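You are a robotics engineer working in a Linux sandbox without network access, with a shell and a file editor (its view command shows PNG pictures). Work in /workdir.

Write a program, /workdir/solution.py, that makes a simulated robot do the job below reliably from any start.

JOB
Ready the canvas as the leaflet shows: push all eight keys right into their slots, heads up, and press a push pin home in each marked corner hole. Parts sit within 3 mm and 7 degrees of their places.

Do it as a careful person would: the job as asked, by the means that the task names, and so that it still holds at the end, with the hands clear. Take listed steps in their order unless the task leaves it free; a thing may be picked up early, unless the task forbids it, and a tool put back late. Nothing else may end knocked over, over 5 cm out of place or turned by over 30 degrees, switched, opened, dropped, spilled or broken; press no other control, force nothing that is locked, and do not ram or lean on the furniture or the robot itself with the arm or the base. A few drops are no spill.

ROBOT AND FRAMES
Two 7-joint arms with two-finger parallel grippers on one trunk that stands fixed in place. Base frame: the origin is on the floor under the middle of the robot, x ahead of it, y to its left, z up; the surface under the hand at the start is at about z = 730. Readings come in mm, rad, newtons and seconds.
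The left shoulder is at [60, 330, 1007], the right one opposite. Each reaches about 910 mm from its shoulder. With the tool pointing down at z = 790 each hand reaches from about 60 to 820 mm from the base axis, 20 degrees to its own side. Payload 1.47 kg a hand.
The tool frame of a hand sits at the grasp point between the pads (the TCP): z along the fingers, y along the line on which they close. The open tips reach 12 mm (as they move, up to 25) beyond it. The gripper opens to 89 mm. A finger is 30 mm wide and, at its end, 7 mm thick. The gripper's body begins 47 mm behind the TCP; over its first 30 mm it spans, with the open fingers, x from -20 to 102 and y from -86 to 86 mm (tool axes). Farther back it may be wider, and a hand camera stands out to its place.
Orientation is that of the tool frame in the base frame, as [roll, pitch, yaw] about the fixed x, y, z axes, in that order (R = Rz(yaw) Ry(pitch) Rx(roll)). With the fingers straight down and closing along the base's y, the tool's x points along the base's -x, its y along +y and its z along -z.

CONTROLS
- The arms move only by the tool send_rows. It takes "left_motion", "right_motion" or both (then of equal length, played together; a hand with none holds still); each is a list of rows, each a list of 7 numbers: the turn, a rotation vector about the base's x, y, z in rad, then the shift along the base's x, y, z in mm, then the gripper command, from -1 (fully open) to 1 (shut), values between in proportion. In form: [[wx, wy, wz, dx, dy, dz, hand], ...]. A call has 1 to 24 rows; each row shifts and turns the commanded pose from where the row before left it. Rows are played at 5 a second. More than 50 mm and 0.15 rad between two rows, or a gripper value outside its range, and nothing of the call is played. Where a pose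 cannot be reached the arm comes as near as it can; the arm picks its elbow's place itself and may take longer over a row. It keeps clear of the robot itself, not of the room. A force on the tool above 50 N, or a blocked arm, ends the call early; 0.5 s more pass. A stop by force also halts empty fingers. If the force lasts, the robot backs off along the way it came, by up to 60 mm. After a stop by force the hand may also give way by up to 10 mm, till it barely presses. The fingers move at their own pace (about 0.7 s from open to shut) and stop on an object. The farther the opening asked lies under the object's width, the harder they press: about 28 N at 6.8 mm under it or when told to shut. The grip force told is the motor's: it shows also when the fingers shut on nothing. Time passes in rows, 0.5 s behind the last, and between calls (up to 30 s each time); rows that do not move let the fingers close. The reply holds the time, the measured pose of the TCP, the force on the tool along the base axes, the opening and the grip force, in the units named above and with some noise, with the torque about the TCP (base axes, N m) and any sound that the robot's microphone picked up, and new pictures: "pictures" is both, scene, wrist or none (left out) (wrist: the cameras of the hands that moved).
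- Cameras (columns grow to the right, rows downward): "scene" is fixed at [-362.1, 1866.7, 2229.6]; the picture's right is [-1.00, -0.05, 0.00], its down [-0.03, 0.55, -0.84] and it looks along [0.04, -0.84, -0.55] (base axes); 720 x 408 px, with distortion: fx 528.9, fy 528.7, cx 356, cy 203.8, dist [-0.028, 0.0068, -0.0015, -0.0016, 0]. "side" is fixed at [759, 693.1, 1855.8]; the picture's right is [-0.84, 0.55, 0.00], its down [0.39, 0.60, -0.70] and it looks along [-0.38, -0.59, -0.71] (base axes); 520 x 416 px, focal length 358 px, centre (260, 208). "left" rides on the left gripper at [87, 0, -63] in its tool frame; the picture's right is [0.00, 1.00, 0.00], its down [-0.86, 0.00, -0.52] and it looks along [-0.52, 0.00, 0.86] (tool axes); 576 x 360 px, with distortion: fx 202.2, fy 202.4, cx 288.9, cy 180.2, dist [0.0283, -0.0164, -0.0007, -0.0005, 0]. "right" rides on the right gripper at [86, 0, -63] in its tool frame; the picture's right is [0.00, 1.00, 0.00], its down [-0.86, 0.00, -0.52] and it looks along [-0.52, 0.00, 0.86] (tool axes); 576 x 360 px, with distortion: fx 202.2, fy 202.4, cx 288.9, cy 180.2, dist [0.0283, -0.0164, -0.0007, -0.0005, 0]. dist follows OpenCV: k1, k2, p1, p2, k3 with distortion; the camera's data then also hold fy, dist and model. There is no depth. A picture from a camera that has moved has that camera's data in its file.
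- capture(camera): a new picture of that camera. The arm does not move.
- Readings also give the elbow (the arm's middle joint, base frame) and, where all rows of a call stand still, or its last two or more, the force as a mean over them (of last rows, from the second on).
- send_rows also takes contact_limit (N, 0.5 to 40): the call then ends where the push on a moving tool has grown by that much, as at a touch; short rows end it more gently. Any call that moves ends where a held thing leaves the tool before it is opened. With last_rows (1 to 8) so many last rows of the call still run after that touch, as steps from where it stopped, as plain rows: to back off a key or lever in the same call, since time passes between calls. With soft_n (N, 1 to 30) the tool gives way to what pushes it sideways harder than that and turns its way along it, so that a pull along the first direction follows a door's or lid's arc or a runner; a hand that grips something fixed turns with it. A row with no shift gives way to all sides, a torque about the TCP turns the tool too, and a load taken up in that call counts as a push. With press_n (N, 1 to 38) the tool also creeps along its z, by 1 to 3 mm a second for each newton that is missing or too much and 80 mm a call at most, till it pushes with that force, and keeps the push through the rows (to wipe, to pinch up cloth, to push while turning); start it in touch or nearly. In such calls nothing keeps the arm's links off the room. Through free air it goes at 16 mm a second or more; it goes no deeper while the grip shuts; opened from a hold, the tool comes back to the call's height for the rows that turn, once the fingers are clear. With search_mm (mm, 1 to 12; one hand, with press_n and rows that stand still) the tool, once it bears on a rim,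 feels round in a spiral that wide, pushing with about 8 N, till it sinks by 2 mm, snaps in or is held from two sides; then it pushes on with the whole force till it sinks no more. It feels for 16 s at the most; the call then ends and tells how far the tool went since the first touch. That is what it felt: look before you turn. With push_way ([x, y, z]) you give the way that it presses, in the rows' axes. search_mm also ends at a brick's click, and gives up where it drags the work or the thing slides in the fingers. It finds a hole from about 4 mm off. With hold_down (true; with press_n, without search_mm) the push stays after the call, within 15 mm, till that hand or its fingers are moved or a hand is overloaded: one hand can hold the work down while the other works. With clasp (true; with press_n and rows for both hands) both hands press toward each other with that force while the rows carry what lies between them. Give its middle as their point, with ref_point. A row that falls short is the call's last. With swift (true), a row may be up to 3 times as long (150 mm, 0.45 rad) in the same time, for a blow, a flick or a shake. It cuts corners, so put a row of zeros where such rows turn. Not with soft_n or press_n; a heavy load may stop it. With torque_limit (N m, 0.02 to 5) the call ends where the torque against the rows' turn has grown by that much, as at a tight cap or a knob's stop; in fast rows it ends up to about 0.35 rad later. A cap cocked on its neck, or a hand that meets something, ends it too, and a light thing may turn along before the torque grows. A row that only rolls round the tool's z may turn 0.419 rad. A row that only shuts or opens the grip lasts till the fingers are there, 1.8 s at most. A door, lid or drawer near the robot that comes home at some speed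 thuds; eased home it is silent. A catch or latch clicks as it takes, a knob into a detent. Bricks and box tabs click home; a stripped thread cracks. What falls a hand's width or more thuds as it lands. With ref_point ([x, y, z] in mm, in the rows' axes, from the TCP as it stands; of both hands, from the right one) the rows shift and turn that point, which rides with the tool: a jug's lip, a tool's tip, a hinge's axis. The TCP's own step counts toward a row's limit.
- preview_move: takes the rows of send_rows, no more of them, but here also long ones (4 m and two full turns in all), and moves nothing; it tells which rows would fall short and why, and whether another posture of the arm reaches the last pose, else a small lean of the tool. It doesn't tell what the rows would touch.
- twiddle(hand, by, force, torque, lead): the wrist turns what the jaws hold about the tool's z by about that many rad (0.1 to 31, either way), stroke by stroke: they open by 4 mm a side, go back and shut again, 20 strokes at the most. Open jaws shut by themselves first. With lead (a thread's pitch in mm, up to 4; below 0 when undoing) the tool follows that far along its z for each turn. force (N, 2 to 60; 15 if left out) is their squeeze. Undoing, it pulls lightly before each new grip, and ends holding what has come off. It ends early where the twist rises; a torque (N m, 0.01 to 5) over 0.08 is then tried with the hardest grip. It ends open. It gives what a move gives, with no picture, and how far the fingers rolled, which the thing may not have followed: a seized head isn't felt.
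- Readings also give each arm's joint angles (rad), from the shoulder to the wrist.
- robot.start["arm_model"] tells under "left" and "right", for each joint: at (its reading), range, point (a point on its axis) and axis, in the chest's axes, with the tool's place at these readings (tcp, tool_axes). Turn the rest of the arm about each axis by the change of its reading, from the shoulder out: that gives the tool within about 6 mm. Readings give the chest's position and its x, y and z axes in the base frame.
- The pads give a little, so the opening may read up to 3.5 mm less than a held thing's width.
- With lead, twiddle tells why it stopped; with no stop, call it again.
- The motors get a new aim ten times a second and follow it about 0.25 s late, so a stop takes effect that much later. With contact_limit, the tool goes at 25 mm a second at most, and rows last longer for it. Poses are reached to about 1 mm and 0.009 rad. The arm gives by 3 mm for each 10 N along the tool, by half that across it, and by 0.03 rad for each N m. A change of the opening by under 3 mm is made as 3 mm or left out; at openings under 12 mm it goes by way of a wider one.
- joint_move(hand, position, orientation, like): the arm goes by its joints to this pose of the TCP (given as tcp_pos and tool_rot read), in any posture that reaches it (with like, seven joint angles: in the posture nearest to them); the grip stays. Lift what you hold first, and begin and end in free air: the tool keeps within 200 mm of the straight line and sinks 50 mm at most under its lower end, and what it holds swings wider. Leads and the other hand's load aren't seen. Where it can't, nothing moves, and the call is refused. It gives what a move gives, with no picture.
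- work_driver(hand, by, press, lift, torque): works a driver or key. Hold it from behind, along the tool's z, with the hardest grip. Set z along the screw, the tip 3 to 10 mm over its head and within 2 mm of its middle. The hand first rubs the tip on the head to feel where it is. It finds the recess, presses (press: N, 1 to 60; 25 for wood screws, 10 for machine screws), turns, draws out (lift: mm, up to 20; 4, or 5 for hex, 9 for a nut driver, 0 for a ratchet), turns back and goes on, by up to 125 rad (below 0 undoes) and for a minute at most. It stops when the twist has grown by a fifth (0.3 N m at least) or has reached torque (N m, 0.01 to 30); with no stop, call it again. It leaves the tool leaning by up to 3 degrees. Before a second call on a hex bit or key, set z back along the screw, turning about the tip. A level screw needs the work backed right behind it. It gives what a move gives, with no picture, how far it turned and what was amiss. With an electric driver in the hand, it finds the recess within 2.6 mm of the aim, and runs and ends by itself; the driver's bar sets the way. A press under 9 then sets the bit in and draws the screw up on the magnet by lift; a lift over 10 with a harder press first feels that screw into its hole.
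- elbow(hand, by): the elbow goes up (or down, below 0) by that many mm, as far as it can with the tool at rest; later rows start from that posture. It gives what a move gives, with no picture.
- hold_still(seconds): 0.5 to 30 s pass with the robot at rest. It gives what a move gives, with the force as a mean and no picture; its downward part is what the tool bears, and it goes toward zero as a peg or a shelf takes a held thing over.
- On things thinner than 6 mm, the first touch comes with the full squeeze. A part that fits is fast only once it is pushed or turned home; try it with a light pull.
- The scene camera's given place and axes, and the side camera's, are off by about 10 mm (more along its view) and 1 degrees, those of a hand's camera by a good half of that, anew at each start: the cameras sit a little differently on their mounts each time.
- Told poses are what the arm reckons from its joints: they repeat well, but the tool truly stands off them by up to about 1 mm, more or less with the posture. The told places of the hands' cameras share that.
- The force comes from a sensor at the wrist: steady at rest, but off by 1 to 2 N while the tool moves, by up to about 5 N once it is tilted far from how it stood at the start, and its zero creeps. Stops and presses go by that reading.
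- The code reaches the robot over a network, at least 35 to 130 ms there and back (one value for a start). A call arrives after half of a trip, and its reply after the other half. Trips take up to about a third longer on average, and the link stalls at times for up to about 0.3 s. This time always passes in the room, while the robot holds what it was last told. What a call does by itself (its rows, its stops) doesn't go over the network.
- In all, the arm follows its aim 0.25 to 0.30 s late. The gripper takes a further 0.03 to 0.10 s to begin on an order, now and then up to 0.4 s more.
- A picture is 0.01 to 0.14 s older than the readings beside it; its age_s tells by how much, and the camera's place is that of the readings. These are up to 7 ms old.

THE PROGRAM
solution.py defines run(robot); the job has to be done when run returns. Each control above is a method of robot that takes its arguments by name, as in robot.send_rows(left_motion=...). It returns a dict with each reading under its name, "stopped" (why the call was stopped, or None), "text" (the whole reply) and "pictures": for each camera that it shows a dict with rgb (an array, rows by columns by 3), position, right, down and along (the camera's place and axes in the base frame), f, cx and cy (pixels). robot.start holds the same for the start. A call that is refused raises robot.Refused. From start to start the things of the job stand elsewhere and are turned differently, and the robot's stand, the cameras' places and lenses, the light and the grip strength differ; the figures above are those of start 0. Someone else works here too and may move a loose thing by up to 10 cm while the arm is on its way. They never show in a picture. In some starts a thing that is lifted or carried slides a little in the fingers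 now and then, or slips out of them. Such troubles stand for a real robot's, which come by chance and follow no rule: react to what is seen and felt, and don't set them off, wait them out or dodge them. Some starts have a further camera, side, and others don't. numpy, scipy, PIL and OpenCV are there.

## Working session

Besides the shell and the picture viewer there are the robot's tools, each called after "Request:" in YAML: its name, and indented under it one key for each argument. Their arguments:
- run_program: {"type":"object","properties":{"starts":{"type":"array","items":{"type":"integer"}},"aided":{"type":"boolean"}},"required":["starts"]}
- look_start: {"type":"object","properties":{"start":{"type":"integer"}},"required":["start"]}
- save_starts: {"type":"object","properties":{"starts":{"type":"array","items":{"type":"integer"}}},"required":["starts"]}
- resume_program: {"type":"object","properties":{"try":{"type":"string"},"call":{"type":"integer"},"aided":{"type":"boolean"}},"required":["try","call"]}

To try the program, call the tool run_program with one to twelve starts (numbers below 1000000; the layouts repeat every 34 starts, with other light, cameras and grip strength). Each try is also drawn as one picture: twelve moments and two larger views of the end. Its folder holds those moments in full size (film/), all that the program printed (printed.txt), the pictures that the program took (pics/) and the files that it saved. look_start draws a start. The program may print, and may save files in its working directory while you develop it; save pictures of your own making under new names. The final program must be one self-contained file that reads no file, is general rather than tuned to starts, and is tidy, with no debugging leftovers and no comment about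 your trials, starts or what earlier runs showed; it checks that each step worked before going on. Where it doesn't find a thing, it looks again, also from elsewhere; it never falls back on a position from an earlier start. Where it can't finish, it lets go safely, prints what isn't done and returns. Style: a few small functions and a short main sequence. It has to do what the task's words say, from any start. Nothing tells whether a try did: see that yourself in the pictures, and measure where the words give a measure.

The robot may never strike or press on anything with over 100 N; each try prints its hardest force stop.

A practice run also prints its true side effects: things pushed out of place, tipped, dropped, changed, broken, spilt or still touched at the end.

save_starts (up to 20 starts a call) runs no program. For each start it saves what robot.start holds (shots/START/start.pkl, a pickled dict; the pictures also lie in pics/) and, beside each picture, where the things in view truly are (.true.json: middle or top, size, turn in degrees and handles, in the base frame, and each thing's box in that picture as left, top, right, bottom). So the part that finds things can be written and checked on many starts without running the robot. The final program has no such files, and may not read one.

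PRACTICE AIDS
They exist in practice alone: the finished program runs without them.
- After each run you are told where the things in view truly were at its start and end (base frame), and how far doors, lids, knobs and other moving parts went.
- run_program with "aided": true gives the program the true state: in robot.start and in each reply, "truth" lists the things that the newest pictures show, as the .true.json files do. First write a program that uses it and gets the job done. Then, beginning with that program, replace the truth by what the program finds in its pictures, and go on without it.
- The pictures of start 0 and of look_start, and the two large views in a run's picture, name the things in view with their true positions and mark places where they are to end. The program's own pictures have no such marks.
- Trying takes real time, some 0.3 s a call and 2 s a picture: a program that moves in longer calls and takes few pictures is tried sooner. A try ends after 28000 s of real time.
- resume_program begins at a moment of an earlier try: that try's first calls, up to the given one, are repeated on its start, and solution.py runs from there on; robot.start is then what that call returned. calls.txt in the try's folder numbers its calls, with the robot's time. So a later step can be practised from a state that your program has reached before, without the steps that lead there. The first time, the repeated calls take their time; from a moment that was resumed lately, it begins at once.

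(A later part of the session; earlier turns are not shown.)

```bash
cd /workdir; cat src/30_vision.py src/35_search.py
```

```text
# ---------------------------------------------------------------- pictures

def told_camera(picture):
    return pose(np.transpose([picture['right'], picture['down'], picture['along']]),
                picture['position'])


def colour_masks(logs):
    """From 0 to 1, how much each pixel looks like wood, a red pin or a dark key."""
    logs = logs - np.median(logs[::4, ::4], axis=(0, 1))
    red = np.clip(logs @ np.float32([1, -1.8, 0.8]) / 0.3 - 0.5, 0, 1)
    wood = np.clip(logs @ np.float32([1, 0, -1]) / 0.25 - 0.3, 0, 1)
    dark = cv2.morphologyEx(logs.max(axis=2), cv2.MORPH_BLACKHAT, np.ones((31, 31)))
    return {'wood': wood - red * wood, 'red': red,
            'dark': np.clip(dark / 0.3 - 0.3, 0, 1) * (1 - wood)}


class View:
    """A hand camera's picture, freed of distortion, and the hand's state as it was taken."""

    def __init__(self, picture, arm):
        self.arm, self.told, self.width = arm, arm.told, arm.read('width')
        self.lens = np.array([[picture['f'], 0, picture['cx']],
                              [0, picture.get('fy', picture['f']), picture['cy']], [0, 0, 1]])
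        self.size = picture['rgb'].shape[1::-1]
        maps = cv2.initUndistortRectifyMap(self.lens, np.array(picture.get('dist', [0.] * 5)),
                                           None, self.lens, self.size, cv2.CV_32FC2)
        rgb = cv2.remap(picture['rgb'], *maps, cv2.INTER_CUBIC, borderMode=cv2.BORDER_REPLICATE)
        self.rgb = rgb
        rgb = cv2.GaussianBlur(np.float32(rgb), (0, 0), 0.6)
        self.logs = np.log(rgb + 15)
        self.masks = colour_masks(self.logs)
        rgb /= rgb.mean(axis=(0, 1))
        self.layers = {'dark': -rgb.mean(axis=2), 'wood': rgb @ np.float32([0.8, 0, -0.6]),
                       'red': rgb @ np.float32([0.6, -1, 0.1])}

    @property
    def tool(self):
        return self.arm.base @ self.told

    @property
    def camera(self):
        return self.tool @ self.arm.mount

    def project(self, points):
        """The pixels of points given in the camera's frame."""
        return points @ self.lens[:2].T / np.maximum(points[..., 2:], 1)

    def shows(self, points):
        """Which points, given in the camera's frame, are in the picture and clear of the hand."""
        free = np.zeros(self.size[::-1], np.uint8)
        free[4:-4, 4:-4] = 1
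        tip, gap = finger_length(self.width), self.width / 2
        for s in SIDES:
            for piece in (box((-17, 17), (gap - 1, gap + 9), (tip + 1.5, tip - 40)),
                          box((-10, 10), (gap, gap + 16), (tip - 7, tip - 40)),
                          np.vstack([box((-20, 20), (gap - 3, gap + 24), [tip - 31]),
                                     box((-20, 20), (gap / 2 - 2, gap + 50), [tip - 65])])):
                corners = self.project(carry(inverse(self.arm.mount), piece * (1, s, 1)))
                cv2.fillConvexPoly(free, cv2.convexHull(np.int32(corners.round())), 0)
        return sample(free, self.project(points), cv2.INTER_NEAREST) > 0


class FingerView(View):
    """The brightest of one hand's pictures, in which only the fingers stay dark."""

    def __init__(self, views):
        vars(self).update(vars(views[0]))
        self.layers = {'dark': np.min([view.layers['dark'] for view in views], axis=0)}

    def shows(self, points):
        return carry(self.arm.mount, points)[:, 2] > finger_length(self.width) - 24


def sample(image, pixels, interpolation=cv2.INTER_LINEAR):
    grid = np.float32(pixels).reshape(len(pixels), -1, 2)
    return cv2.remap(image, grid, None, interpolation).reshape(pixels.shape[:-1])


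def outline(shape, view, in_camera):
    """Points of a shape that lie on its silhouette, their pixels and the outward normals."""
    hulls, samples = [], []
    for piece in shape.pieces:
        corners = view.project(carry(in_camera, piece))
        order = cv2.convexHull(np.float32(corners), returnPoints=False)[:, 0]
        order = np.r_[order, order[0]]
        sides = np.diff(corners[order], axis=0)
        lengths = np.hypot(*sides.T) + 1e-9
        normals = sides[:, ::-1] * (1, -1) / lengths[:, None]
        hulls.append((normals, (normals * corners[order[:-1]]).sum(axis=1)))
        run = np.r_[0, np.minimum(lengths, 400).cumsum()]
        spots = np.interp(np.arange(1, run[-1], 2), run, np.arange(len(run)))
        side, share = spots.astype(int), spots[:, None] % 1
        samples.append(np.c_[piece[order[side]] * (1 - share) + piece[order[side + 1]] * share,
                             normals[side]])
    points, normals = np.hsplit(np.vstack(samples), [3])
    pixels = view.project(carry(in_camera, points))
    outer = np.all([((pixels + 1.2 * normals) @ facing.T - reach).max(axis=1) > 0.6
                    for facing, reach in hulls], axis=0)
    return points[outer], pixels[outer], normals[outer]


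def find_edges(image, pixels, normals, span):
    """How far along each normal the image falls off most steeply, and how steeply."""
    steps = np.arange(-span - 2, span + 2.1, 0.5)
    profiles = sample(image, pixels[:, None] + steps[:, None] * normals[:, None], cv2.INTER_CUBIC)
    fall = -2 * gaussian_filter1d(profiles, 0.8, order=1)
    best = (fall * np.exp(-0.5 * (steps / span) ** 2) * (abs(steps) <= span)).argmax(axis=1)
    peak = fall[np.arange(len(best)), best]
    mass = np.maximum(fall - peak[:, None] / 2, 1e-9) * (abs(steps - steps[best, None]) <= 2)
    return mass @ steps / mass.sum(axis=1), peak


def in_sight(view, points, solids):
    """Which points, given in the camera's frame, are shown and not hidden by a solid."""
    lines = points[:, None] * (1 - np.arange(4, 80, 4)[:, None]
                               / np.linalg.norm(points, axis=1)[:, None, None])
    return view.shows(points) & (clearance(carry(view.camera, lines), solids) > 0)


def match(shape, view, in_camera, span, solids):
    """The visible outline's points and normals, the edges found for them, and weights."""
    points, pixels, normals = outline(shape, view, in_camera)
    seen = in_sight(view, carry(in_camera, points), solids)
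    offsets, peaks = find_edges(view.layers[shape.layer], pixels, normals, span)
    found = pixels + offsets[:, None] * normals
    return points[seen], normals[seen], found[seen], np.clip(peaks[seen] / 0.04 - 0.5, 0, 1)


def adjust(sightings, spread, spans, solids=()):
    """The change, of about the given spread, that lays outlines on the pictures' edges.

    sightings(change) lists (shape, view, the shape's pose in the camera). Also returns
    the share of the outlines that then lies on edges.
    """
    def misfit(change):
        return np.concatenate([
            ((view.project(carry(in_camera, points)) - found) * normals).sum(axis=1)
            for (_, view, in_camera), (points, normals, found, _)
            in zip(sightings(change[1:] * spread), matches)]) + 0.3 * change[0]

    change, unit = np.zeros(len(spread) + 1), np.eye(len(spread) + 1)
    for span in spans:
        matches = [match(*sighting, span, solids) for sighting in sightings(change[1:] * spread)]
        weights = np.concatenate([each[3] for each in matches])
        errors, step = misfit(change), 0 * change
        slopes = np.transpose([(misfit(change + 0.01 * axis) - errors) * 100 for axis in unit])
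        for softness in (1, 0.5, 0.3, 0.3):
            pull = slopes.T * weights / (1 + ((errors + slopes @ step) / (softness * span)) ** 2)
            step = -np.linalg.solve(pull @ slopes + unit, pull @ errors + change)
        change += step
    adjust.last = errors + slopes @ step, weights
    return change[1:] * spread, weights @ (abs(errors + slopes @ step) < 1) / max(len(weights), 30)


def spread_of(degrees, mm):
    return np.r_[np.radians(degrees) * np.ones(3), np.ones(3) * mm]


def fit(shape, at, views, solids, spread, spans=(5, 3, 2, 2), about=None):
    """Refine a shape's pose by turning and shifting it about its middle, or in a given frame."""
    if about is None:
        about = shift(*carry(at, np.vstack(shape.pieces).mean(axis=0)))
    views = [view for view in views if view.shows(carry(inverse(view.camera) @ at,
                                                        np.vstack(shape.pieces))).any()]
    if not views:
        return at, 0

    def moved(change):
        return about @ nudge(change) @ inverse(about) @ at

    change, score = adjust(lambda change: [(shape, view, inverse(view.camera) @ moved(change))
                                           for view in views], spread, spans, solids)
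    return moved(change), score


def calibrate(arm, views, with_canvas):
    """Find how a camera truly sits on its hand, from the fingers and perhaps the canvas."""
    still = FingerView(views)

    def sightings(change):
        seen_from = inverse(arm.mount @ nudge(change[:6]))
        return [(fingers(still.width), still, seen_from)] + [
            (CANVAS, view, seen_from @ inverse(view.tool) @ nudge(change[6:]))
            for view in views if with_canvas]

    spread = np.r_[spread_of(1 if with_canvas else 0.1, 10), spread_of((0.05, 0.05, 2), 5)]
    change, _ = adjust(sightings, spread,
                       (8, 6, 4, 3, 2, 2) if with_canvas else (40, 30, 15, 8, 4, 2))
    arm.mount = arm.mount @ nudge(change[:6])


# ---------------------------------------------------------------- searching

def evidence(views, layer, points):
    """The mean of a colour mask at some points, over the views that show them."""
    total, count = 0, 0.3
    for view in views:
        local = carry(inverse(view.camera), points)
        shown = view.shows(local)
        total, count = total + shown * sample(view.masks[layer], view.project(local)), count + shown
    return np.float32(total / count)


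def find_canvas(views):
    """The stretcher's rough pose, as the best match of a wooden frame; None if there is none."""
    plan = np.mgrid[-400:450:3, -500:500:3, :1].T[0]
    wood = evidence(views, 'wood', plan)
    best, found = 0.3, None
    for yaw in range(-90, 90, 5):
        x, y, _ = abs(carry(turn('z', -yaw), np.mgrid[-150:151:3, -150:151:3, :1].T[0])).T
        frame = ((x < 92) & (y < 118) & ((x > 69) | (y > 95))).T
        template = np.float32(frame / frame.sum() - ~frame / (~frame).sum())
        _, score, _, (column, row) = cv2.minMaxLoc(cv2.matchTemplate(wood, template, cv2.TM_CCORR))
        if score > best:
            best, found = score, shift(*plan[row + 50, column + 50]) @ turn('z', yaw)
    return found


def guesses(shape, volume, seed):
    """The most likely poses, well apart, of a part that covers the seed's voxel."""
    cores = shape.core @ shape.attitudes[:, :3, :3].transpose(0, 2, 1)
    cells = np.int32((cores[:, None] - cores[:, :, None]) / VOXEL + seed + 0.5)
    cover = volume.ravel()[np.ravel_multi_index(cells.T, volume.shape, mode='clip')].mean(axis=0)
    best, found = cover.max(axis=0), []
    while len(found) < 7 and best.max() > max(0.3, 0.75 * cover.max()):
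        k = best.argmax()
        found.append(shift(*SPACE[seed] - cores[k, cover[:, k].argmax()]) @ shape.attitudes[k])
        best[(shape.attitudes * shape.attitudes[k]).sum(axis=(1, 2)) > 3.2] = 0
    return found


def find_parts(shape, count, views, solids):
    """The poses of up to `count` parts of a shape that lie outside the known solids."""
    volume = evidence(views, shape.layer, SPACE)
    likely = volume > 0.05
    points = SPACE[likely][:, None]
    volume[likely] *= clearance(points, solids) > -1
    seeds, found = gaussian_filter(volume, 1.2), []
    for _ in range(count + 12):
        if len(found) == count:
            break
        seed = np.unravel_index(seeds.argmax(), seeds.shape)
        fits = [fit(shape, guess, views, solids, spread_of(15, 4), (6, 4, 3, 2, 2))
                for guess in guesses(shape, volume, seed)]
        at, score = max(fits, key=lambda each: each[1], default=(None, 0))
        find_parts.log.append((seeds[seed], SPACE[seed], sorted([round(float(f[1]), 2) for f in fits])[::-1], at))
        seeds[np.linalg.norm(SPACE - SPACE[seed], axis=-1) < 15] = 0
        if score > 0.7 and all(distance(at, other) > 10 for other in found):
            found.append(at)
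            gaps = clearance(points, shape.solids(at))
            volume[likely] *= gaps > 4
            seeds[likely] *= np.clip(gaps / 25 - 0.2, 0, 1)
    return found


def gauge(kind, home, views, unseen):
    """How far a part is short of its home, from where its outline ends; None if it is absent.

    `unseen` is the answer if no view shows the part's rear end from the side.
    """
    gaps, layers, tints = np.arange(-8, kind.depth + 4, 0.25), [], []
    for view in views:
        in_camera = inverse(view.camera) @ home
        points, pixels, normals = outline(kind.shape, view, in_camera)
        tracks = carry(in_camera, points[:, None] - gaps[:, None] * kind.way)
        drift = view.project(carry(in_camera, points - kind.way)) - pixels
        rear = (((drift * normals).sum(axis=1) > 0.4) & view.shows(tracks)[:, 16:48].all(axis=1)
                & (points @ kind.way < (kind.extent @ kind.way).min() + 3)
                & in_sight(view, carry(in_camera, points), fixtures()))
        layers += [*sample(view.layers[kind.shape.layer], view.project(tracks))[rear]]
        tints += [*sample(view.logs @ np.float32(kind.tint), view.project(tracks))[rear]]
    if len(layers) < 4:
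        gauge.last = 0, 0, 0, len(layers)
        return unseen
    fall = -gaussian_filter1d(np.mean(layers, axis=0), 2, order=1)
    end, tint = 16 + fall[16:-16].argmax(), np.mean(tints, axis=0)
    gauge.last = gaps[end], fall[end] * 4, tint[end - 16] - tint[end + 16], len(layers)
    return gaps[end] if tint[end - 16] - tint[end + 16] > 0.21 else None
```

```bash
cd /workdir; cat src/40_arm.py src/50_scene.py src/55_plan.py
```

```text
# ---------------------------------------------------------------- arms

class Setback(Exception):
    """A step did not work; the seat in question is tried afresh."""


def lean_of(tool):
    """A tool's lean from straight down, as a rotation vector."""
    axis = np.cross((0, 0, -1), tool[:3, 2])
    return axis / (np.linalg.norm(axis) + 1e-9) * np.arccos(np.clip(-tool[2, 2], -1, 1))


def facing_of(tool):
    """The heading that a tool's x would have without its lean."""
    return heading(tool[..., :2, 0] + tool[..., 1::-1, 1] * (-1, 1))


def tool_pose(position, facing, lean=(0, 0, 0)):
    return nudge(np.r_[lean, position]) @ turn('z', facing) @ turn('x', 180)


def between(start, end, stride, spin=None):
    """Poses from start to end in steps that are short enough for rows."""
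    facing, tilt = facing_of(start), lean_of(end) - lean_of(start)
    spin = wrap(facing_of(end) - facing) if spin is None else spin
    swing = abs(np.radians(spin)) + np.linalg.norm(tilt)
    count = int(max(distance(start, end) / stride, swing / 0.12)) + 1
    return [tool_pose(start[:3, 3] + share * (end - start)[:3, 3], facing + share * spin,
                      lean_of(start) + share * tilt)
            for share in np.arange(1, count + 1) / count]


class Arm:
    """An arm; `base` is the robot's base as it reckons it, `load` the part in its tool frame."""

    def __init__(self, robot, name):
        self.robot, self.name, self.side = robot, name, 1 if name == 'left' else -1
        self.base = shift(x=-550, z=TABLE_TOP - TABLE_HEIGHT)
        self.shoulder = np.add(robot.start['chest position'],
                               robot.start['arm_model'][name]['point'][0])
        self.note(robot.start)
        self.mount = self.told_mount = inverse(self.told) @ told_camera(robot.start['pictures'][name])
        self.opening, self.load = WIDE_OPEN, None

    @property
    def at(self):
        return self.base @ self.told

    @property
    def rest(self):
        return self.base @ tool_pose((400, 520 * self.side, 1020), -90 * self.side)

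    def note(self, reading):
        self.reading = reading
        self.told = pose(Rotation.from_euler('xyz', self.read('tool_rot')).as_matrix(),
                         self.read('tcp_pos'))

    def read(self, what):
        return self.reading[f'{self.name}_{what}']

    def look(self):
        picture = self.robot.capture(camera=self.name)['pictures'][self.name]
        self.told = told_camera(picture) @ inverse(self.told_mount)
        return View(picture, self)

    def motion(self, path):
        path = inverse(self.base) @ np.array([self.at] + path)
        return {f'{self.name}_motion': [
            [*Rotation.from_matrix(b[:3, :3] @ a[:3, :3].T).as_rotvec().tolist(),
             *(b - a)[:3, 3].tolist(), 1 - 2 * self.opening / WIDE_OPEN]
            for a, b in zip(path, path[1:])]}

    def follow(self, path, **options):
        """Play a path; False if it was stopped on the way."""
        for first in range(0, len(path), 24):
            self.note(self.robot.send_rows(**self.motion(path[first:first + 24]), **options))
            if self.reading['stopped']:
                return False
        return True

    def slide(self, target, stride=12, **options):
        return self.follow(between(self.at, target, stride), **options)

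    def ease(self, target):
        """Go straight to a pose near other things, and make good what is left of the way."""
        if self.slide(target, 5, contact_limit=5) and distance(self.at, target) > 0.4:
            self.slide(target)
        if distance(self.at, target) > 2.5:
            raise Setback(f'the {self.name} hand was held up')

    def press(self, way, force, rows, **options):
        self.follow([self.at] * rows, press_n=force, push_way=(way @ self.base[:3, :3]).tolist(),
                    **options)

    def rise(self):
        if not self.slide(self.raised(self.at), 5, contact_limit=8):
            raise Setback(f'the {self.name} hand was stopped as it rose')

    def set_opening(self, opening):
        self.opening = opening
        self.follow([self.at])

    def raised(self, tool):
        """A pose, lifted as far as it takes for hand and load to pass over everything."""
        cloud = hand_cloud(24)
        if self.load:
            cloud = np.vstack([cloud, carry(self.load.at, self.load.kind.extent)])
        return shift(z=max(0, TRAVEL_HEIGHT - carry(tool, cloud)[:, 2].min())) @ tool

    def wrist(self, tool):
        return tool[..., :3, 3] - 247 * tool[..., :3, 2] - carry(self.base, self.shoulder)

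    def wound(self, tool):
        """About how far the last joint is from its middle, in degrees."""
        return wrap(facing_of(tool) - heading(self.wrist(tool)))

    def effort(self, tools):
        """A guess at how awkward each of some poses is for this arm."""
        lean = np.degrees(np.arccos(np.clip(-tools[:, 2, 2], -1, 1)))
        reach = np.linalg.norm(self.wrist(tools), axis=1)
        effort = ((lean / 30) ** 2 + 10 * tools[:, 2, 1] ** 2 + reach / 200
                  + (np.maximum(0, reach - 620) / 40) ** 2
                  + (np.maximum(0, abs(self.wound(tools)) - 110) / 20) ** 2)
        return np.where((lean < 81) & (reach < 720) & (abs(tools[:, 2, 1]) < 0.55), effort, np.inf)

    def route(self, start, end):
        """The way over everything from one pose to above another, without overwinding."""
        wound = self.wound(start)
        if np.allclose(start, self.at):
            joint = self.side * np.degrees(self.read('joint angles')[6])
            wound = joint + wrap(wound - joint)
        spin = self.wound(end) - wound + wrap(heading(self.wrist(end)) - heading(self.wrist(start)))
        path = [self.raised(at) for at in between(self.raised(start), self.raised(end), 30, spin)]
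        return between(start, self.raised(start), 20) + path

    def reaches(self, *stops):
        """Whether the arm can visit these poses in turn, coming down on each from above."""
        path = []
        for start, end in zip((self.at,) + stops, stops):
            route = self.route(start, end)
            path += route[::-(len(route) // (22 // len(stops)) + 1)][::-1] + [end]
        reply = self.robot.preview_move(**self.motion(path))
        self.why = reply['text']
        return 'fall short' not in reply['text']

    def travel(self, target):
        """Go over everything to a pose, or to above it if it is low."""
        target = self.raised(target)
        if not self.reaches(target):
            self.reposture(target)
        elif not self.follow(self.route(self.at, target)):
            raise Setback(f'the {self.name} hand was stopped on its way')
        if distance(self.at, target) > 15:
            raise Setback(f'the {self.name} hand fell short')

    def reposture(self, target):
        """Go to a pose by the joints, high above the work, and end with the elbow up."""
        print('   REPOSTURE', self.why[:200])
        self.slide(shift(z=80) @ self.raised(self.at), 20)
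        above = inverse(self.base) @ shift(z=80) @ target
        bearing = np.radians(heading(self.wrist(target) @ self.base[:3, :3]))
        self.note(self.robot.joint_move(
            hand=self.name, position=above[:3, 3].tolist(),
            orientation=Rotation.from_matrix(above[:3, :3]).as_euler('xyz').tolist(),
            like=[-self.side * bearing, 0.3, 0, 1.8, 0, 1,
                  self.side * np.radians(self.wound(target))]))
        self.slide(target, 20)


# ---------------------------------------------------------------- the scene

class Scene:
    """The arms, and what is known of the seats and the loose parts."""

    def __init__(self, robot):
        self.arms = [Arm(robot, 'right'), Arm(robot, 'left')]
        self.seats, self.parts = seats(), []
        self.doubt, self.dice = 0, np.random.default_rng(0)
        self.centre([View(robot.start['pictures'][arm.name], arm) for arm in self.arms])

    def solids(self, but=None):
        seated = [Part(seat.kind, backed(seat.kind, seat.at, seat.gap))
                  for seat in self.seats if seat.gap is not None and seat is not but]
        return fixtures() + [each for part in seated + self.parts if part is not but
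                             for each in part.kind.shape.solids(part.at)]

    def centre(self, views):
        """Move the origin to about where the canvas is seen; False if it isn't."""
        canvas = find_canvas(views)
        if canvas is not None:
            for arm in self.arms:
                arm.base = inverse(canvas) @ arm.base
        return canvas is not None

    def make_way(self, arm=None):
        """Send all arms but one to their rest."""
        for other in self.arms:
            if other is not arm and distance(other.at, other.rest) > 20:
                other.travel(other.rest)

    def tour(self, arm):
        """Pictures of this arm's half of the table, from all sides."""
        self.make_way(arm)
        arm.opening, views = WIDE_OPEN, []
        for x, y, facing in ((-200, -50, -90), (-100, 130, -90), (20, 330, 90), (-110, 150, 90)):
            tool = tool_pose((x, y * arm.side, 185), facing * arm.side) @ shift(*-arm.told_mount[:3, 3])
            if arm.reaches(tool):
                arm.travel(tool)
                views.append(arm.look())
        return views

    def survey(self):
        """Look the table over with both hands, and locate the canvas and every part anew."""
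        self.study([self.tour(arm) for arm in self.arms])

    def study(self, tours):
        views = sum(tours, [])
        fresh = [(arm, tour) for arm, tour in zip(self.arms, tours) if arm.mount is arm.told_mount]
        for arm, tour in fresh:
            calibrate(arm, tour, with_canvas=False)
        if not self.centre(views):
            raise Setback('the canvas is not to be seen')
        for arm, tour in fresh:
            calibrate(arm, tour, with_canvas=True)
        for arm, tour in zip(self.arms, tours):
            canvas, score = fit(CANVAS, np.eye(4), tour, (), spread_of((0.05, 0.05, 2), 5), (8, 5, 3, 2, 2))
            arm.base = inverse(canvas) @ arm.base
            log(f'survey {arm.name} {score:.2f}', inverse(arm.base)[:3, 3], f'{-heading(arm.base[:3, 0]):.2f}')
        self.parts = []
        for seat in self.seats:
            seat.gap = gauge(seat.kind, seat.at, views, seat.gap)
        for kind in (Pin, Key):
            missing = sum(seat.kind is kind and seat.gap is None for seat in self.seats)
            self.parts += [Part(kind, at)
                           for at in find_parts(kind.shape, missing, views, self.solids())]
        log('gaps', *[seat.gap for seat in self.seats], 'loose', ''.join(part.kind.name[0] for part in self.parts))

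    def refit(self, part, view):
        """Locate a loose part afresh, near where it is thought to lie."""
        at, score = fit(part.kind.shape, part.at, [view], self.solids(but=part),
                        spread_of((1.5, 1.5, 5), (3, 3, 0.5)))
        log(f'v{view.n} refit {part.kind.name} {score:.2f}', (at - part.at)[:3, 3])
        if score < 0.6:
            raise Setback(f'a {part.kind.name} is not where it was')
        part.at = at


def canvas_in(view):
    """The canvas's pose as a close view shows it, free of the errors in the arm's reckoning."""
    at, score = fit(CANVAS, np.eye(4), [view], (), spread_of((0.1, 0.1, 0.4), (2, 2, 0.6)))
    log(f'v{view.n} canvas {score:.2f}', at[:3, 3], f'{heading(at[:3,0]):.2f}')
    if score < 0.45:
        raise Setback('the canvas is not where it was')
    return at


# ---------------------------------------------------------------- planning

# start and goal are the part's poses, hold is the tool's pose in the part's frame.
Plan = namedtuple('Plan', 'arm part grip hold start goal')


def room(solids, places, holds, opening):
    """For each hold on a part, how far the hand stays from the solids at all the places."""
    tools = np.float32(np.array(places) @ np.array(holds)[:, None])
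    clouds = np.float32(hand_cloud(opening)) @ tools[..., :3, :3].swapaxes(-1, -2)
    return clearance(clouds + tools[..., None, :3, 3], solids).min(axis=1)


def options(scene, arms, grips, starts, goals):
    """The choices of arm, grip, start and goal that seem feasible, by number, the easiest first."""
    ways = np.linalg.norm((starts[:, None] - goals)[..., :3, 3], axis=-1) / 150
    costs = np.array([[np.add.outer(arm.effort(starts @ grip.poses[0]),
                                    arm.effort(goals @ grip.poses[0]))
                       + ways + 0.5 * (distance(arm.at, arm.rest) < 20) for grip in grips]
                      for arm in arms])
    costs += scene.doubt * scene.dice.random(costs.shape[:3])[..., None]
    return np.argwhere(costs < 25)[costs[costs < 25].argsort()].tolist()


def choose(scene, parts, grips, goals, lead=0, arms=None):
    """The easiest way to take one of some parts to a goal, coming from `lead` before it."""
    kind, arms = parts[0].kind, arms or scene.arms
    starts = np.array([part.at @ spin for part in parts for spin in kind.spins])
    owners = [part for part in parts for _ in kind.spins]
    solids = cache(scene.solids)

    @cache
    def free_at_start(g, i):
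        return room(solids(owners[i]), [starts[i]], grips[g].poses, grips[g].opening) > 1.5

    @cache
    def free_at_goal(g, j):
        places = [goals[j], backed(kind, goals[j], lead)]
        return room(solids(), places, grips[g].poses, grips[g].opening) > (3 if lead else 1.5)

    far_starts, far_goals = set(), set()
    for a, g, i, j in options(scene, arms, grips, starts, np.array(goals)):
        if (a, g, i) in far_starts or (a, g, j) in far_goals or not free_at_start(g, i).any():
            continue
        holds = grips[g].poses[free_at_start(g, i) & free_at_goal(g, j)]
        if not len(holds):
            continue
        scene.make_way(arms[a])
        if not arms[a].reaches(starts[i] @ holds[0]):
            far_starts.add((a, g, i)); log('   no start', describe(arms[a], starts[i] @ holds[0]), arms[a].why[20:130])
        elif not arms[a].reaches(starts[i] @ holds[0], goals[j] @ holds[0]):
            far_goals.add((a, g, j)); log('   no goal', describe(arms[a], goals[j] @ holds[0]), arms[a].why[20:130])
        else:
            log('PLAN', arms[a].name, kind.name, grips[g].width, describe(arms[a], starts[i] @ holds[0]), '->', describe(arms[a], goals[j] @ holds[0]))
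            return Plan(arms[a], owners[i], grips[g], holds[0], starts[i], goals[j])
        if len(far_starts) + len(far_goals) > 40:
            break


def choose_rest(scene, parts, grips, arms=None):
    """The easiest way to lay one of some parts on a free spot of the board."""
    for goals in parts[0].kind.rests:
        free = [goal for goal in goals
                if all(distance(goal, part.at) > 70 for part in scene.parts if part not in parts)]
        plan = free and choose(scene, parts, grips, free, arms=arms)
        if plan:
            return plan
```

```bash
cd /workdir; cat src/60_work.py src/70_main.py tools/dbg.py tools/off.py tools/show.py tools/t_plan.py
```

```text
# ---------------------------------------------------------------- working

def pick_up(scene, plan):
    arm, part = plan.arm, plan.part
    arm.opening, part.at = plan.grip.opening, plan.start
    arm.travel(part.at @ plan.hold @ shift(z=-50))
    scene.refit(part, arm.look())
    arm.travel(part.at @ plan.hold)
    arm.ease(part.at @ plan.hold)
    arm.set_opening(0)
    log('gripped', arm.read('width'), (arm.at - part.at @ plan.hold)[:3, 3], arm.read('wrist_force'))
    if abs(arm.read('width') - plan.grip.width) > 1.5:
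        raise Setback(f'the grip on a {part.kind.name} failed')
    scene.parts.remove(part)
    arm.load = Part(part.kind, inverse(plan.hold))
    arm.rise()


def check_load(arm, view):
    """See how the part now sits between the fingers."""
    kind = arm.load.kind
    at, score = fit(kind.shape, view.tool @ arm.load.at, [view], (),
                    spread_of((kind.play, 4, kind.play), (2, 0.3, 2)), (10, 6, 4, 3, 2, 2),
                    about=view.tool @ shift(z=20))
    d = inverse(view.tool) @ at @ inverse(arm.load.at)
    log(f'load {score:.2f} n {len(adjust.last[0])} rot', np.degrees(cv2.Rodrigues(d[:3, :3])[0][:, 0]), 'mid', carry(d, (0, 0, 20)) - (0, 0, 20))
    if score < 0.3:
        raise Setback(f'the {kind.name} has slipped')
    arm.load.at = inverse(view.tool) @ at


def let_go(arm, opening):
    arm.set_opening(opening)
    arm.load = None
    arm.rise()


def lay_down(plan):
    """Lower the held part until it touches the board, and let it go."""
    arm, hold = plan.arm, inverse(plan.arm.load.at)
    arm.travel(plan.goal @ hold)
    arm.ease(shift(z=4) @ plan.goal @ hold)
    arm.slide(shift(z=-3) @ plan.goal @ hold, 1, contact_limit=2)
    part = Part(arm.load.kind, arm.at @ arm.load.at)
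    log('laid', (part.at - plan.goal)[:3, 3], arm.read('wrist_force'))
    let_go(arm, plan.grip.opening)
    return part


def felt_gap(kind, home, at):
    return -(inverse(home) @ at)[:3, 3] @ kind.way


def push_in(arm, kind, home):
    """Push the held part toward its home, feeling for the way in; how far it stays short."""
    way = home[:3, :3] @ kind.way
    def report(tag): log(tag, (inverse(home) @ arm.at @ arm.load.at)[:3, 3], arm.read('wrist_force'), arm.read('width'), (arm.reading['stopped'] or '')[:150], told(arm))
    arm.slide(backed(kind, home, -2) @ inverse(arm.load.at), 1.5, contact_limit=4)
    report('touch')
    if felt_gap(kind, home, arm.at @ arm.load.at) > kind.depth - 6:
        arm.press(way, 9, 4, search_mm=4)
        report('search')
    if 1 < felt_gap(kind, home, arm.at @ arm.load.at) < kind.depth - 4:
        arm.press(way, 9, 10, soft_n=1)
        report('press')
        arm.press(way, 1, 5, soft_n=1)
        report('unload')
    return felt_gap(kind, home, arm.at @ arm.load.at)


def insert(scene, plan, seat):
    """Bring the held part before its seat as a close view shows the two, and push it in."""
    arm, kind, lead = plan.arm, seat.kind, seat.kind.depth + 4
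    for _ in range(3):
        arm.travel(backed(kind, plan.goal, lead) @ inverse(arm.load.at))
        view = arm.look()
        home = canvas_in(view) @ plan.goal
        check_load(arm, view)
        hold, places = inverse(arm.load.at), [backed(kind, plan.goal, by) for by in (lead, 2)]
        if room(scene.solids(), places, [hold], plan.grip.opening)[0] < 0.5:
            raise Setback(f'the {kind.name} has slipped too far')
        arm.travel(backed(kind, home, lead) @ hold)
        arm.ease(backed(kind, home, lead) @ hold)
        gap = push_in(arm, kind, home)
        if gap < kind.depth - 4:
            let_go(arm, plan.grip.opening)
            return inspect(arm, seat, gap)
        arm.slide(shift(*(gap - lead) * home[:3, :3] @ kind.way) @ arm.at, 3, contact_limit=12)
        arm.rise()
    raise Setback(f'the {kind.name} does not go in')


def inspect(arm, seat, felt):
    view = arm.look()
    seat.gap = gauge(seat.kind, canvas_in(view) @ seat.at, [view], felt)
    log(f'gap {seat.gap} felt {felt:.1f}', np.array(gauge.last))
    if seat.gap is None:
        raise Setback(f'the {seat.kind.name} is not in its seat')


def press_home(scene, seat):
    """Press a part the rest of its way with shut fingers, giving way to all sides."""
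    kind, gap, seat.gap = seat.kind, seat.gap, None
    ready = backed(kind, seat.at, gap + 5)
    plan = choose(scene, [Part(kind, ready)], kind.pushers, [seat.at @ spin for spin in kind.spins])
    seat.gap = gap
    if not plan:
        raise Setback(f'the {kind.name} cannot be pressed')
    arm, way = plan.arm, seat.at[:3, :3] @ kind.way
    arm.opening = 0
    arm.travel(plan.start @ plan.hold)
    canvas = canvas_in(arm.look())
    arm.travel(canvas @ plan.start @ plan.hold)
    arm.ease(canvas @ plan.start @ plan.hold)
    for force, rows in ((8, 6), (kind.force, 10), (1, 6)):
        arm.press(way, force, rows, soft_n=1)
        log('press', force, (inverse(canvas @ seat.at) @ arm.at @ inverse(plan.hold))[:3, 3], arm.read('wrist_force'), arm.reading['stopped'] or '', told(arm))
    felt = felt_gap(kind, canvas @ seat.at, arm.at @ inverse(plan.hold))
    arm.slide(shift(*-6 * way) @ arm.at)
    arm.rise()
    arm.set_opening(45)
    inspect(arm, seat, felt)


def supply(scene, seat):
    """Put a loose part into a seat; if none lies well for that, lay one better first."""
    kind, goals = seat.kind, [seat.at @ spin for spin in seat.kind.spins]
    for _ in range(2):
        parts = [part for part in scene.parts if part.kind is kind]
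        if not parts:
            raise Setback(f'no loose {kind.name} is to be seen')
        plan = choose(scene, parts, kind.grips, goals, kind.depth + 4)
        if plan:
            pick_up(scene, plan)
            return insert(scene, plan, seat)
        plan = choose_rest(scene, parts, kind.spare_grips)
        if not plan:
            break
        pick_up(scene, plan)
        scene.parts.append(lay_down(plan))
        scene.refit(scene.parts[-1], plan.arm.look())
    raise Setback(f'no {kind.name} can be taken to the {seat.name}')


def fill(scene, seat):
    log('==', seat.name)
    seat.failures += 1
    if seat.gap is None:
        supply(scene, seat)
    if not seat.done:
        press_home(scene, seat)
    if not seat.done:
        raise Setback(f'the {seat.kind.name} in the {seat.name} is not home')


def recover(scene):
    """Lay down what a hand still holds, and lift the hands clear."""
    for arm in scene.arms:
        opening = round(arm.read('width')) + 12
        if arm.load and arm.read('width') > 4:
            with suppress(Setback, arm.robot.Refused):
                arm.rise()
                plan = choose_rest(scene, [Part(arm.load.kind, arm.at @ arm.load.at)],
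                                   [Grip(inverse(arm.load.at)[None], None, opening)], [arm])
                if plan:
                    lay_down(plan)
        if arm.opening == 0:
            arm.set_opening(opening)
        arm.load = None
        arm.slide(arm.raised(arm.at))


def run(robot):
    scene = Scene(robot)
    for _ in range(ROUNDS):
        try:
            scene.survey()
            todo = [seat for seat in scene.seats if not seat.done and seat.failures < 5]
            if not todo:
                break
            for seat in todo:
                fill(scene, seat)
        except (Setback, robot.Refused) as reason:
            print(f'Looking again: {reason}.'); log('SETBACK', reason)
            scene.doubt += 1
            recover(scene)
    scene.make_way()
    for seat in scene.seats:
        if not seat.done:
            print(f'Not done: the {seat.kind.name} in the {seat.name}.')
ROUNDS = 5


# ---- development only
import pickle, time
np.set_printoptions(suppress=True, linewidth=200, precision=2)
_look = Arm.look
def _saving_look(self):
    picture = self.robot.capture(camera=self.name)['pictures'][self.name]
    self.told = told_camera(picture) @ inverse(self.told_mount)
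    n = _saving_look.n = getattr(_saving_look, 'n', -1) + 1
    v = View(picture, self); v.n = n
    pickle.dump({'pic': picture, 'arm': self.name, 'mount': self.mount, 'base': self.base, 'load': None if self.load is None else (self.load.kind.name, self.load.at),
                 'r': {k: x for k, x in self.reading.items() if k != 'pictures'}}, open(f'v{n:03}.pkl', 'wb'))
    return v
Arm.look = _saving_look
find_parts.log = []
_LOG = open('log.txt', 'w') if __name__ != 'offline' else None
_clock = [0]
_note = Arm.note
def _noting(self, reading):
    _note(self, reading); _clock[0] = reading['clock']
Arm.note = _noting
def log(*a):
    print(f'{_clock[0]:5.0f}', *a, file=_LOG, flush=True)
def describe(arm, tool):
    lean = lean_of(tool); z = tool[:3, 2]
    return f'{tool[:3,3].round()} lean {np.degrees(np.linalg.norm(lean)):.0f}@{heading(-z):.0f} camz {tool[2,0]:.1f} w {arm.wound(tool):.0f} r {np.linalg.norm(arm.wrist(tool)):.0f}'

def told(arm):
    return [l[:200] for l in arm.reading['text'].split('\n') if l and not l.startswith(('left', 'right', 'clock', 'chest', 'head', 'stopped'))]
_init = Scene.__init__
def _saving_init(self, robot):
    if _LOG: pickle.dump(robot.start, open('start.pkl', 'wb'))
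    _init(self, robot)
Scene.__init__ = _saving_init
# offline harness with the whole program
import pickle,glob,sys,time,os
sys.path.insert(0,'/workdir/tools')
from truth import truth
__name__='offline'
for f in sorted(glob.glob('/workdir/src/[1-6]*.py'))+['/workdir/tools/dbg.py']: exec(compile(open(f).read(),f,'exec'))
_src=open('/workdir/tools/vt.py').read(); exec(_src[_src.index('def draw'):])
class FakeRobot:
    Refused=RuntimeError
    def __init__(s,start): s.start=start
def run_dir(s): return sorted(glob.glob(f'/workdir/runs/*_start{s}'))[-1]
def view_of(sc,f,mount=False):
    d=pickle.load(open(f,'rb')); a=[x for x in sc.arms if x.name==d.get('arm','right' if os.path.basename(f)[0]=='r' else 'left')][0]
    a.note(d['r']); a.told=told_camera(d['pic'])@inverse(a.told_mount)
    if mount: a.mount=d['mount']; a.base=d.get('base',a.base)
    v=View(d['pic'],a); v.d=d; v.n=os.path.basename(f)[1:4]; return v
def scene_of(s,d=None,study=True):
    d=d or run_dir(s); p=d+'/start.pkl'
    sc=Scene(FakeRobot(pickle.load(open(p if os.path.exists(p) else f'/workdir/shots/{s%34}/start.pkl','rb'))))
    fs=sorted(glob.glob(d+'/v*.pkl'))[:8] or [f'{d}/{h}{k}.pkl' for h in 'rl' for k in range(4)]
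    sc.views=[view_of(sc,f) for f in fs]
    if study: sc.study([sc.views[:4],sc.views[4:]])
    return sc
# show.py start scale n n n ... : saved views, with fitted canvas and seats
exec(open('/workdir/tools/off.py').read())
s=sys.argv[1]; d=s if '/' in s else run_dir(int(s)); s=int(d.split('start')[-1].strip('/')); sc=scene_of(s,d,False); ims=[]
for n in sys.argv[3:]:
    v=view_of(sc,f'{d}/v{int(n):03}.pkl',True); im=cv2.resize(v.rgb,None,fx=float(sys.argv[2]),fy=float(sys.argv[2]),interpolation=cv2.INTER_CUBIC)[...,::-1].copy()
    im=(255*(im/255)**.8).astype(np.uint8); cv2.putText(im,n,(5,20),0,.7,(0,255,0),2); ims.append(im)
cols=2 if float(sys.argv[2])>1 else 3
ims+=[ims[0]*0]*(-len(ims)%cols); cv2.imwrite('/workdir/view/a.png',np.vstack([np.hstack(ims[i:i+cols]) for i in range(0,len(ims),cols)]))
exec(open('/workdir/tools/off.py').read())
def layout_scene(L):
    sc=Scene(FakeRobot(pickle.load(open(f'/workdir/shots/{L}/start.pkl','rb'))))
    C,P=pickle.load(open(f'/workdir/view/lay{L}.pkl','rb'))
    sc.parts=[Part(Key if n=='key' else Pin,at) for n,at in P]
    sc.make_way=lambda arm=None:None
    for a in sc.arms: a.base=inverse(C); a.told=C@a.rest; a.reaches=lambda *s:True
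    return sc,C
if sys.argv[1:]:
  print([len(g) for k in (Key,Pin) for g in (k.grips,k.spare_grips)],len(hand_cloud(22)),[len(g.poses) for g in Pin.grips+Key.grips][::2])
  for L in map(int,sys.argv[1:]):
    sc,C=layout_scene(L); print('== layout',L,C[:3,3].round()); t=time.time()
    for seat in sc.seats:
        k=seat.kind
        for _ in range(2):
            parts=[p for p in sc.parts if p.kind is k]
            plan=choose(sc,parts,k.grips,[seat.at@s for s in k.spins],k.depth+4)
            if plan: sc.parts.remove(plan.part); seat.gap=0; break
            print('  RESTAGE',k.name,[(p.at[:3,3].round(),p.at[:3,2]) for p in parts])
            plan=choose_rest(sc,parts,k.spare_grips)
            if not plan: print('  NO PLAN'); break
            plan.part.at=plan.goal if k is Pin and abs(plan.goal[2,2])<.2 else min(k.rests[0],key=lambda r:distance(r,plan.goal))
    print('  %.1fs'%(time.time()-t))
```

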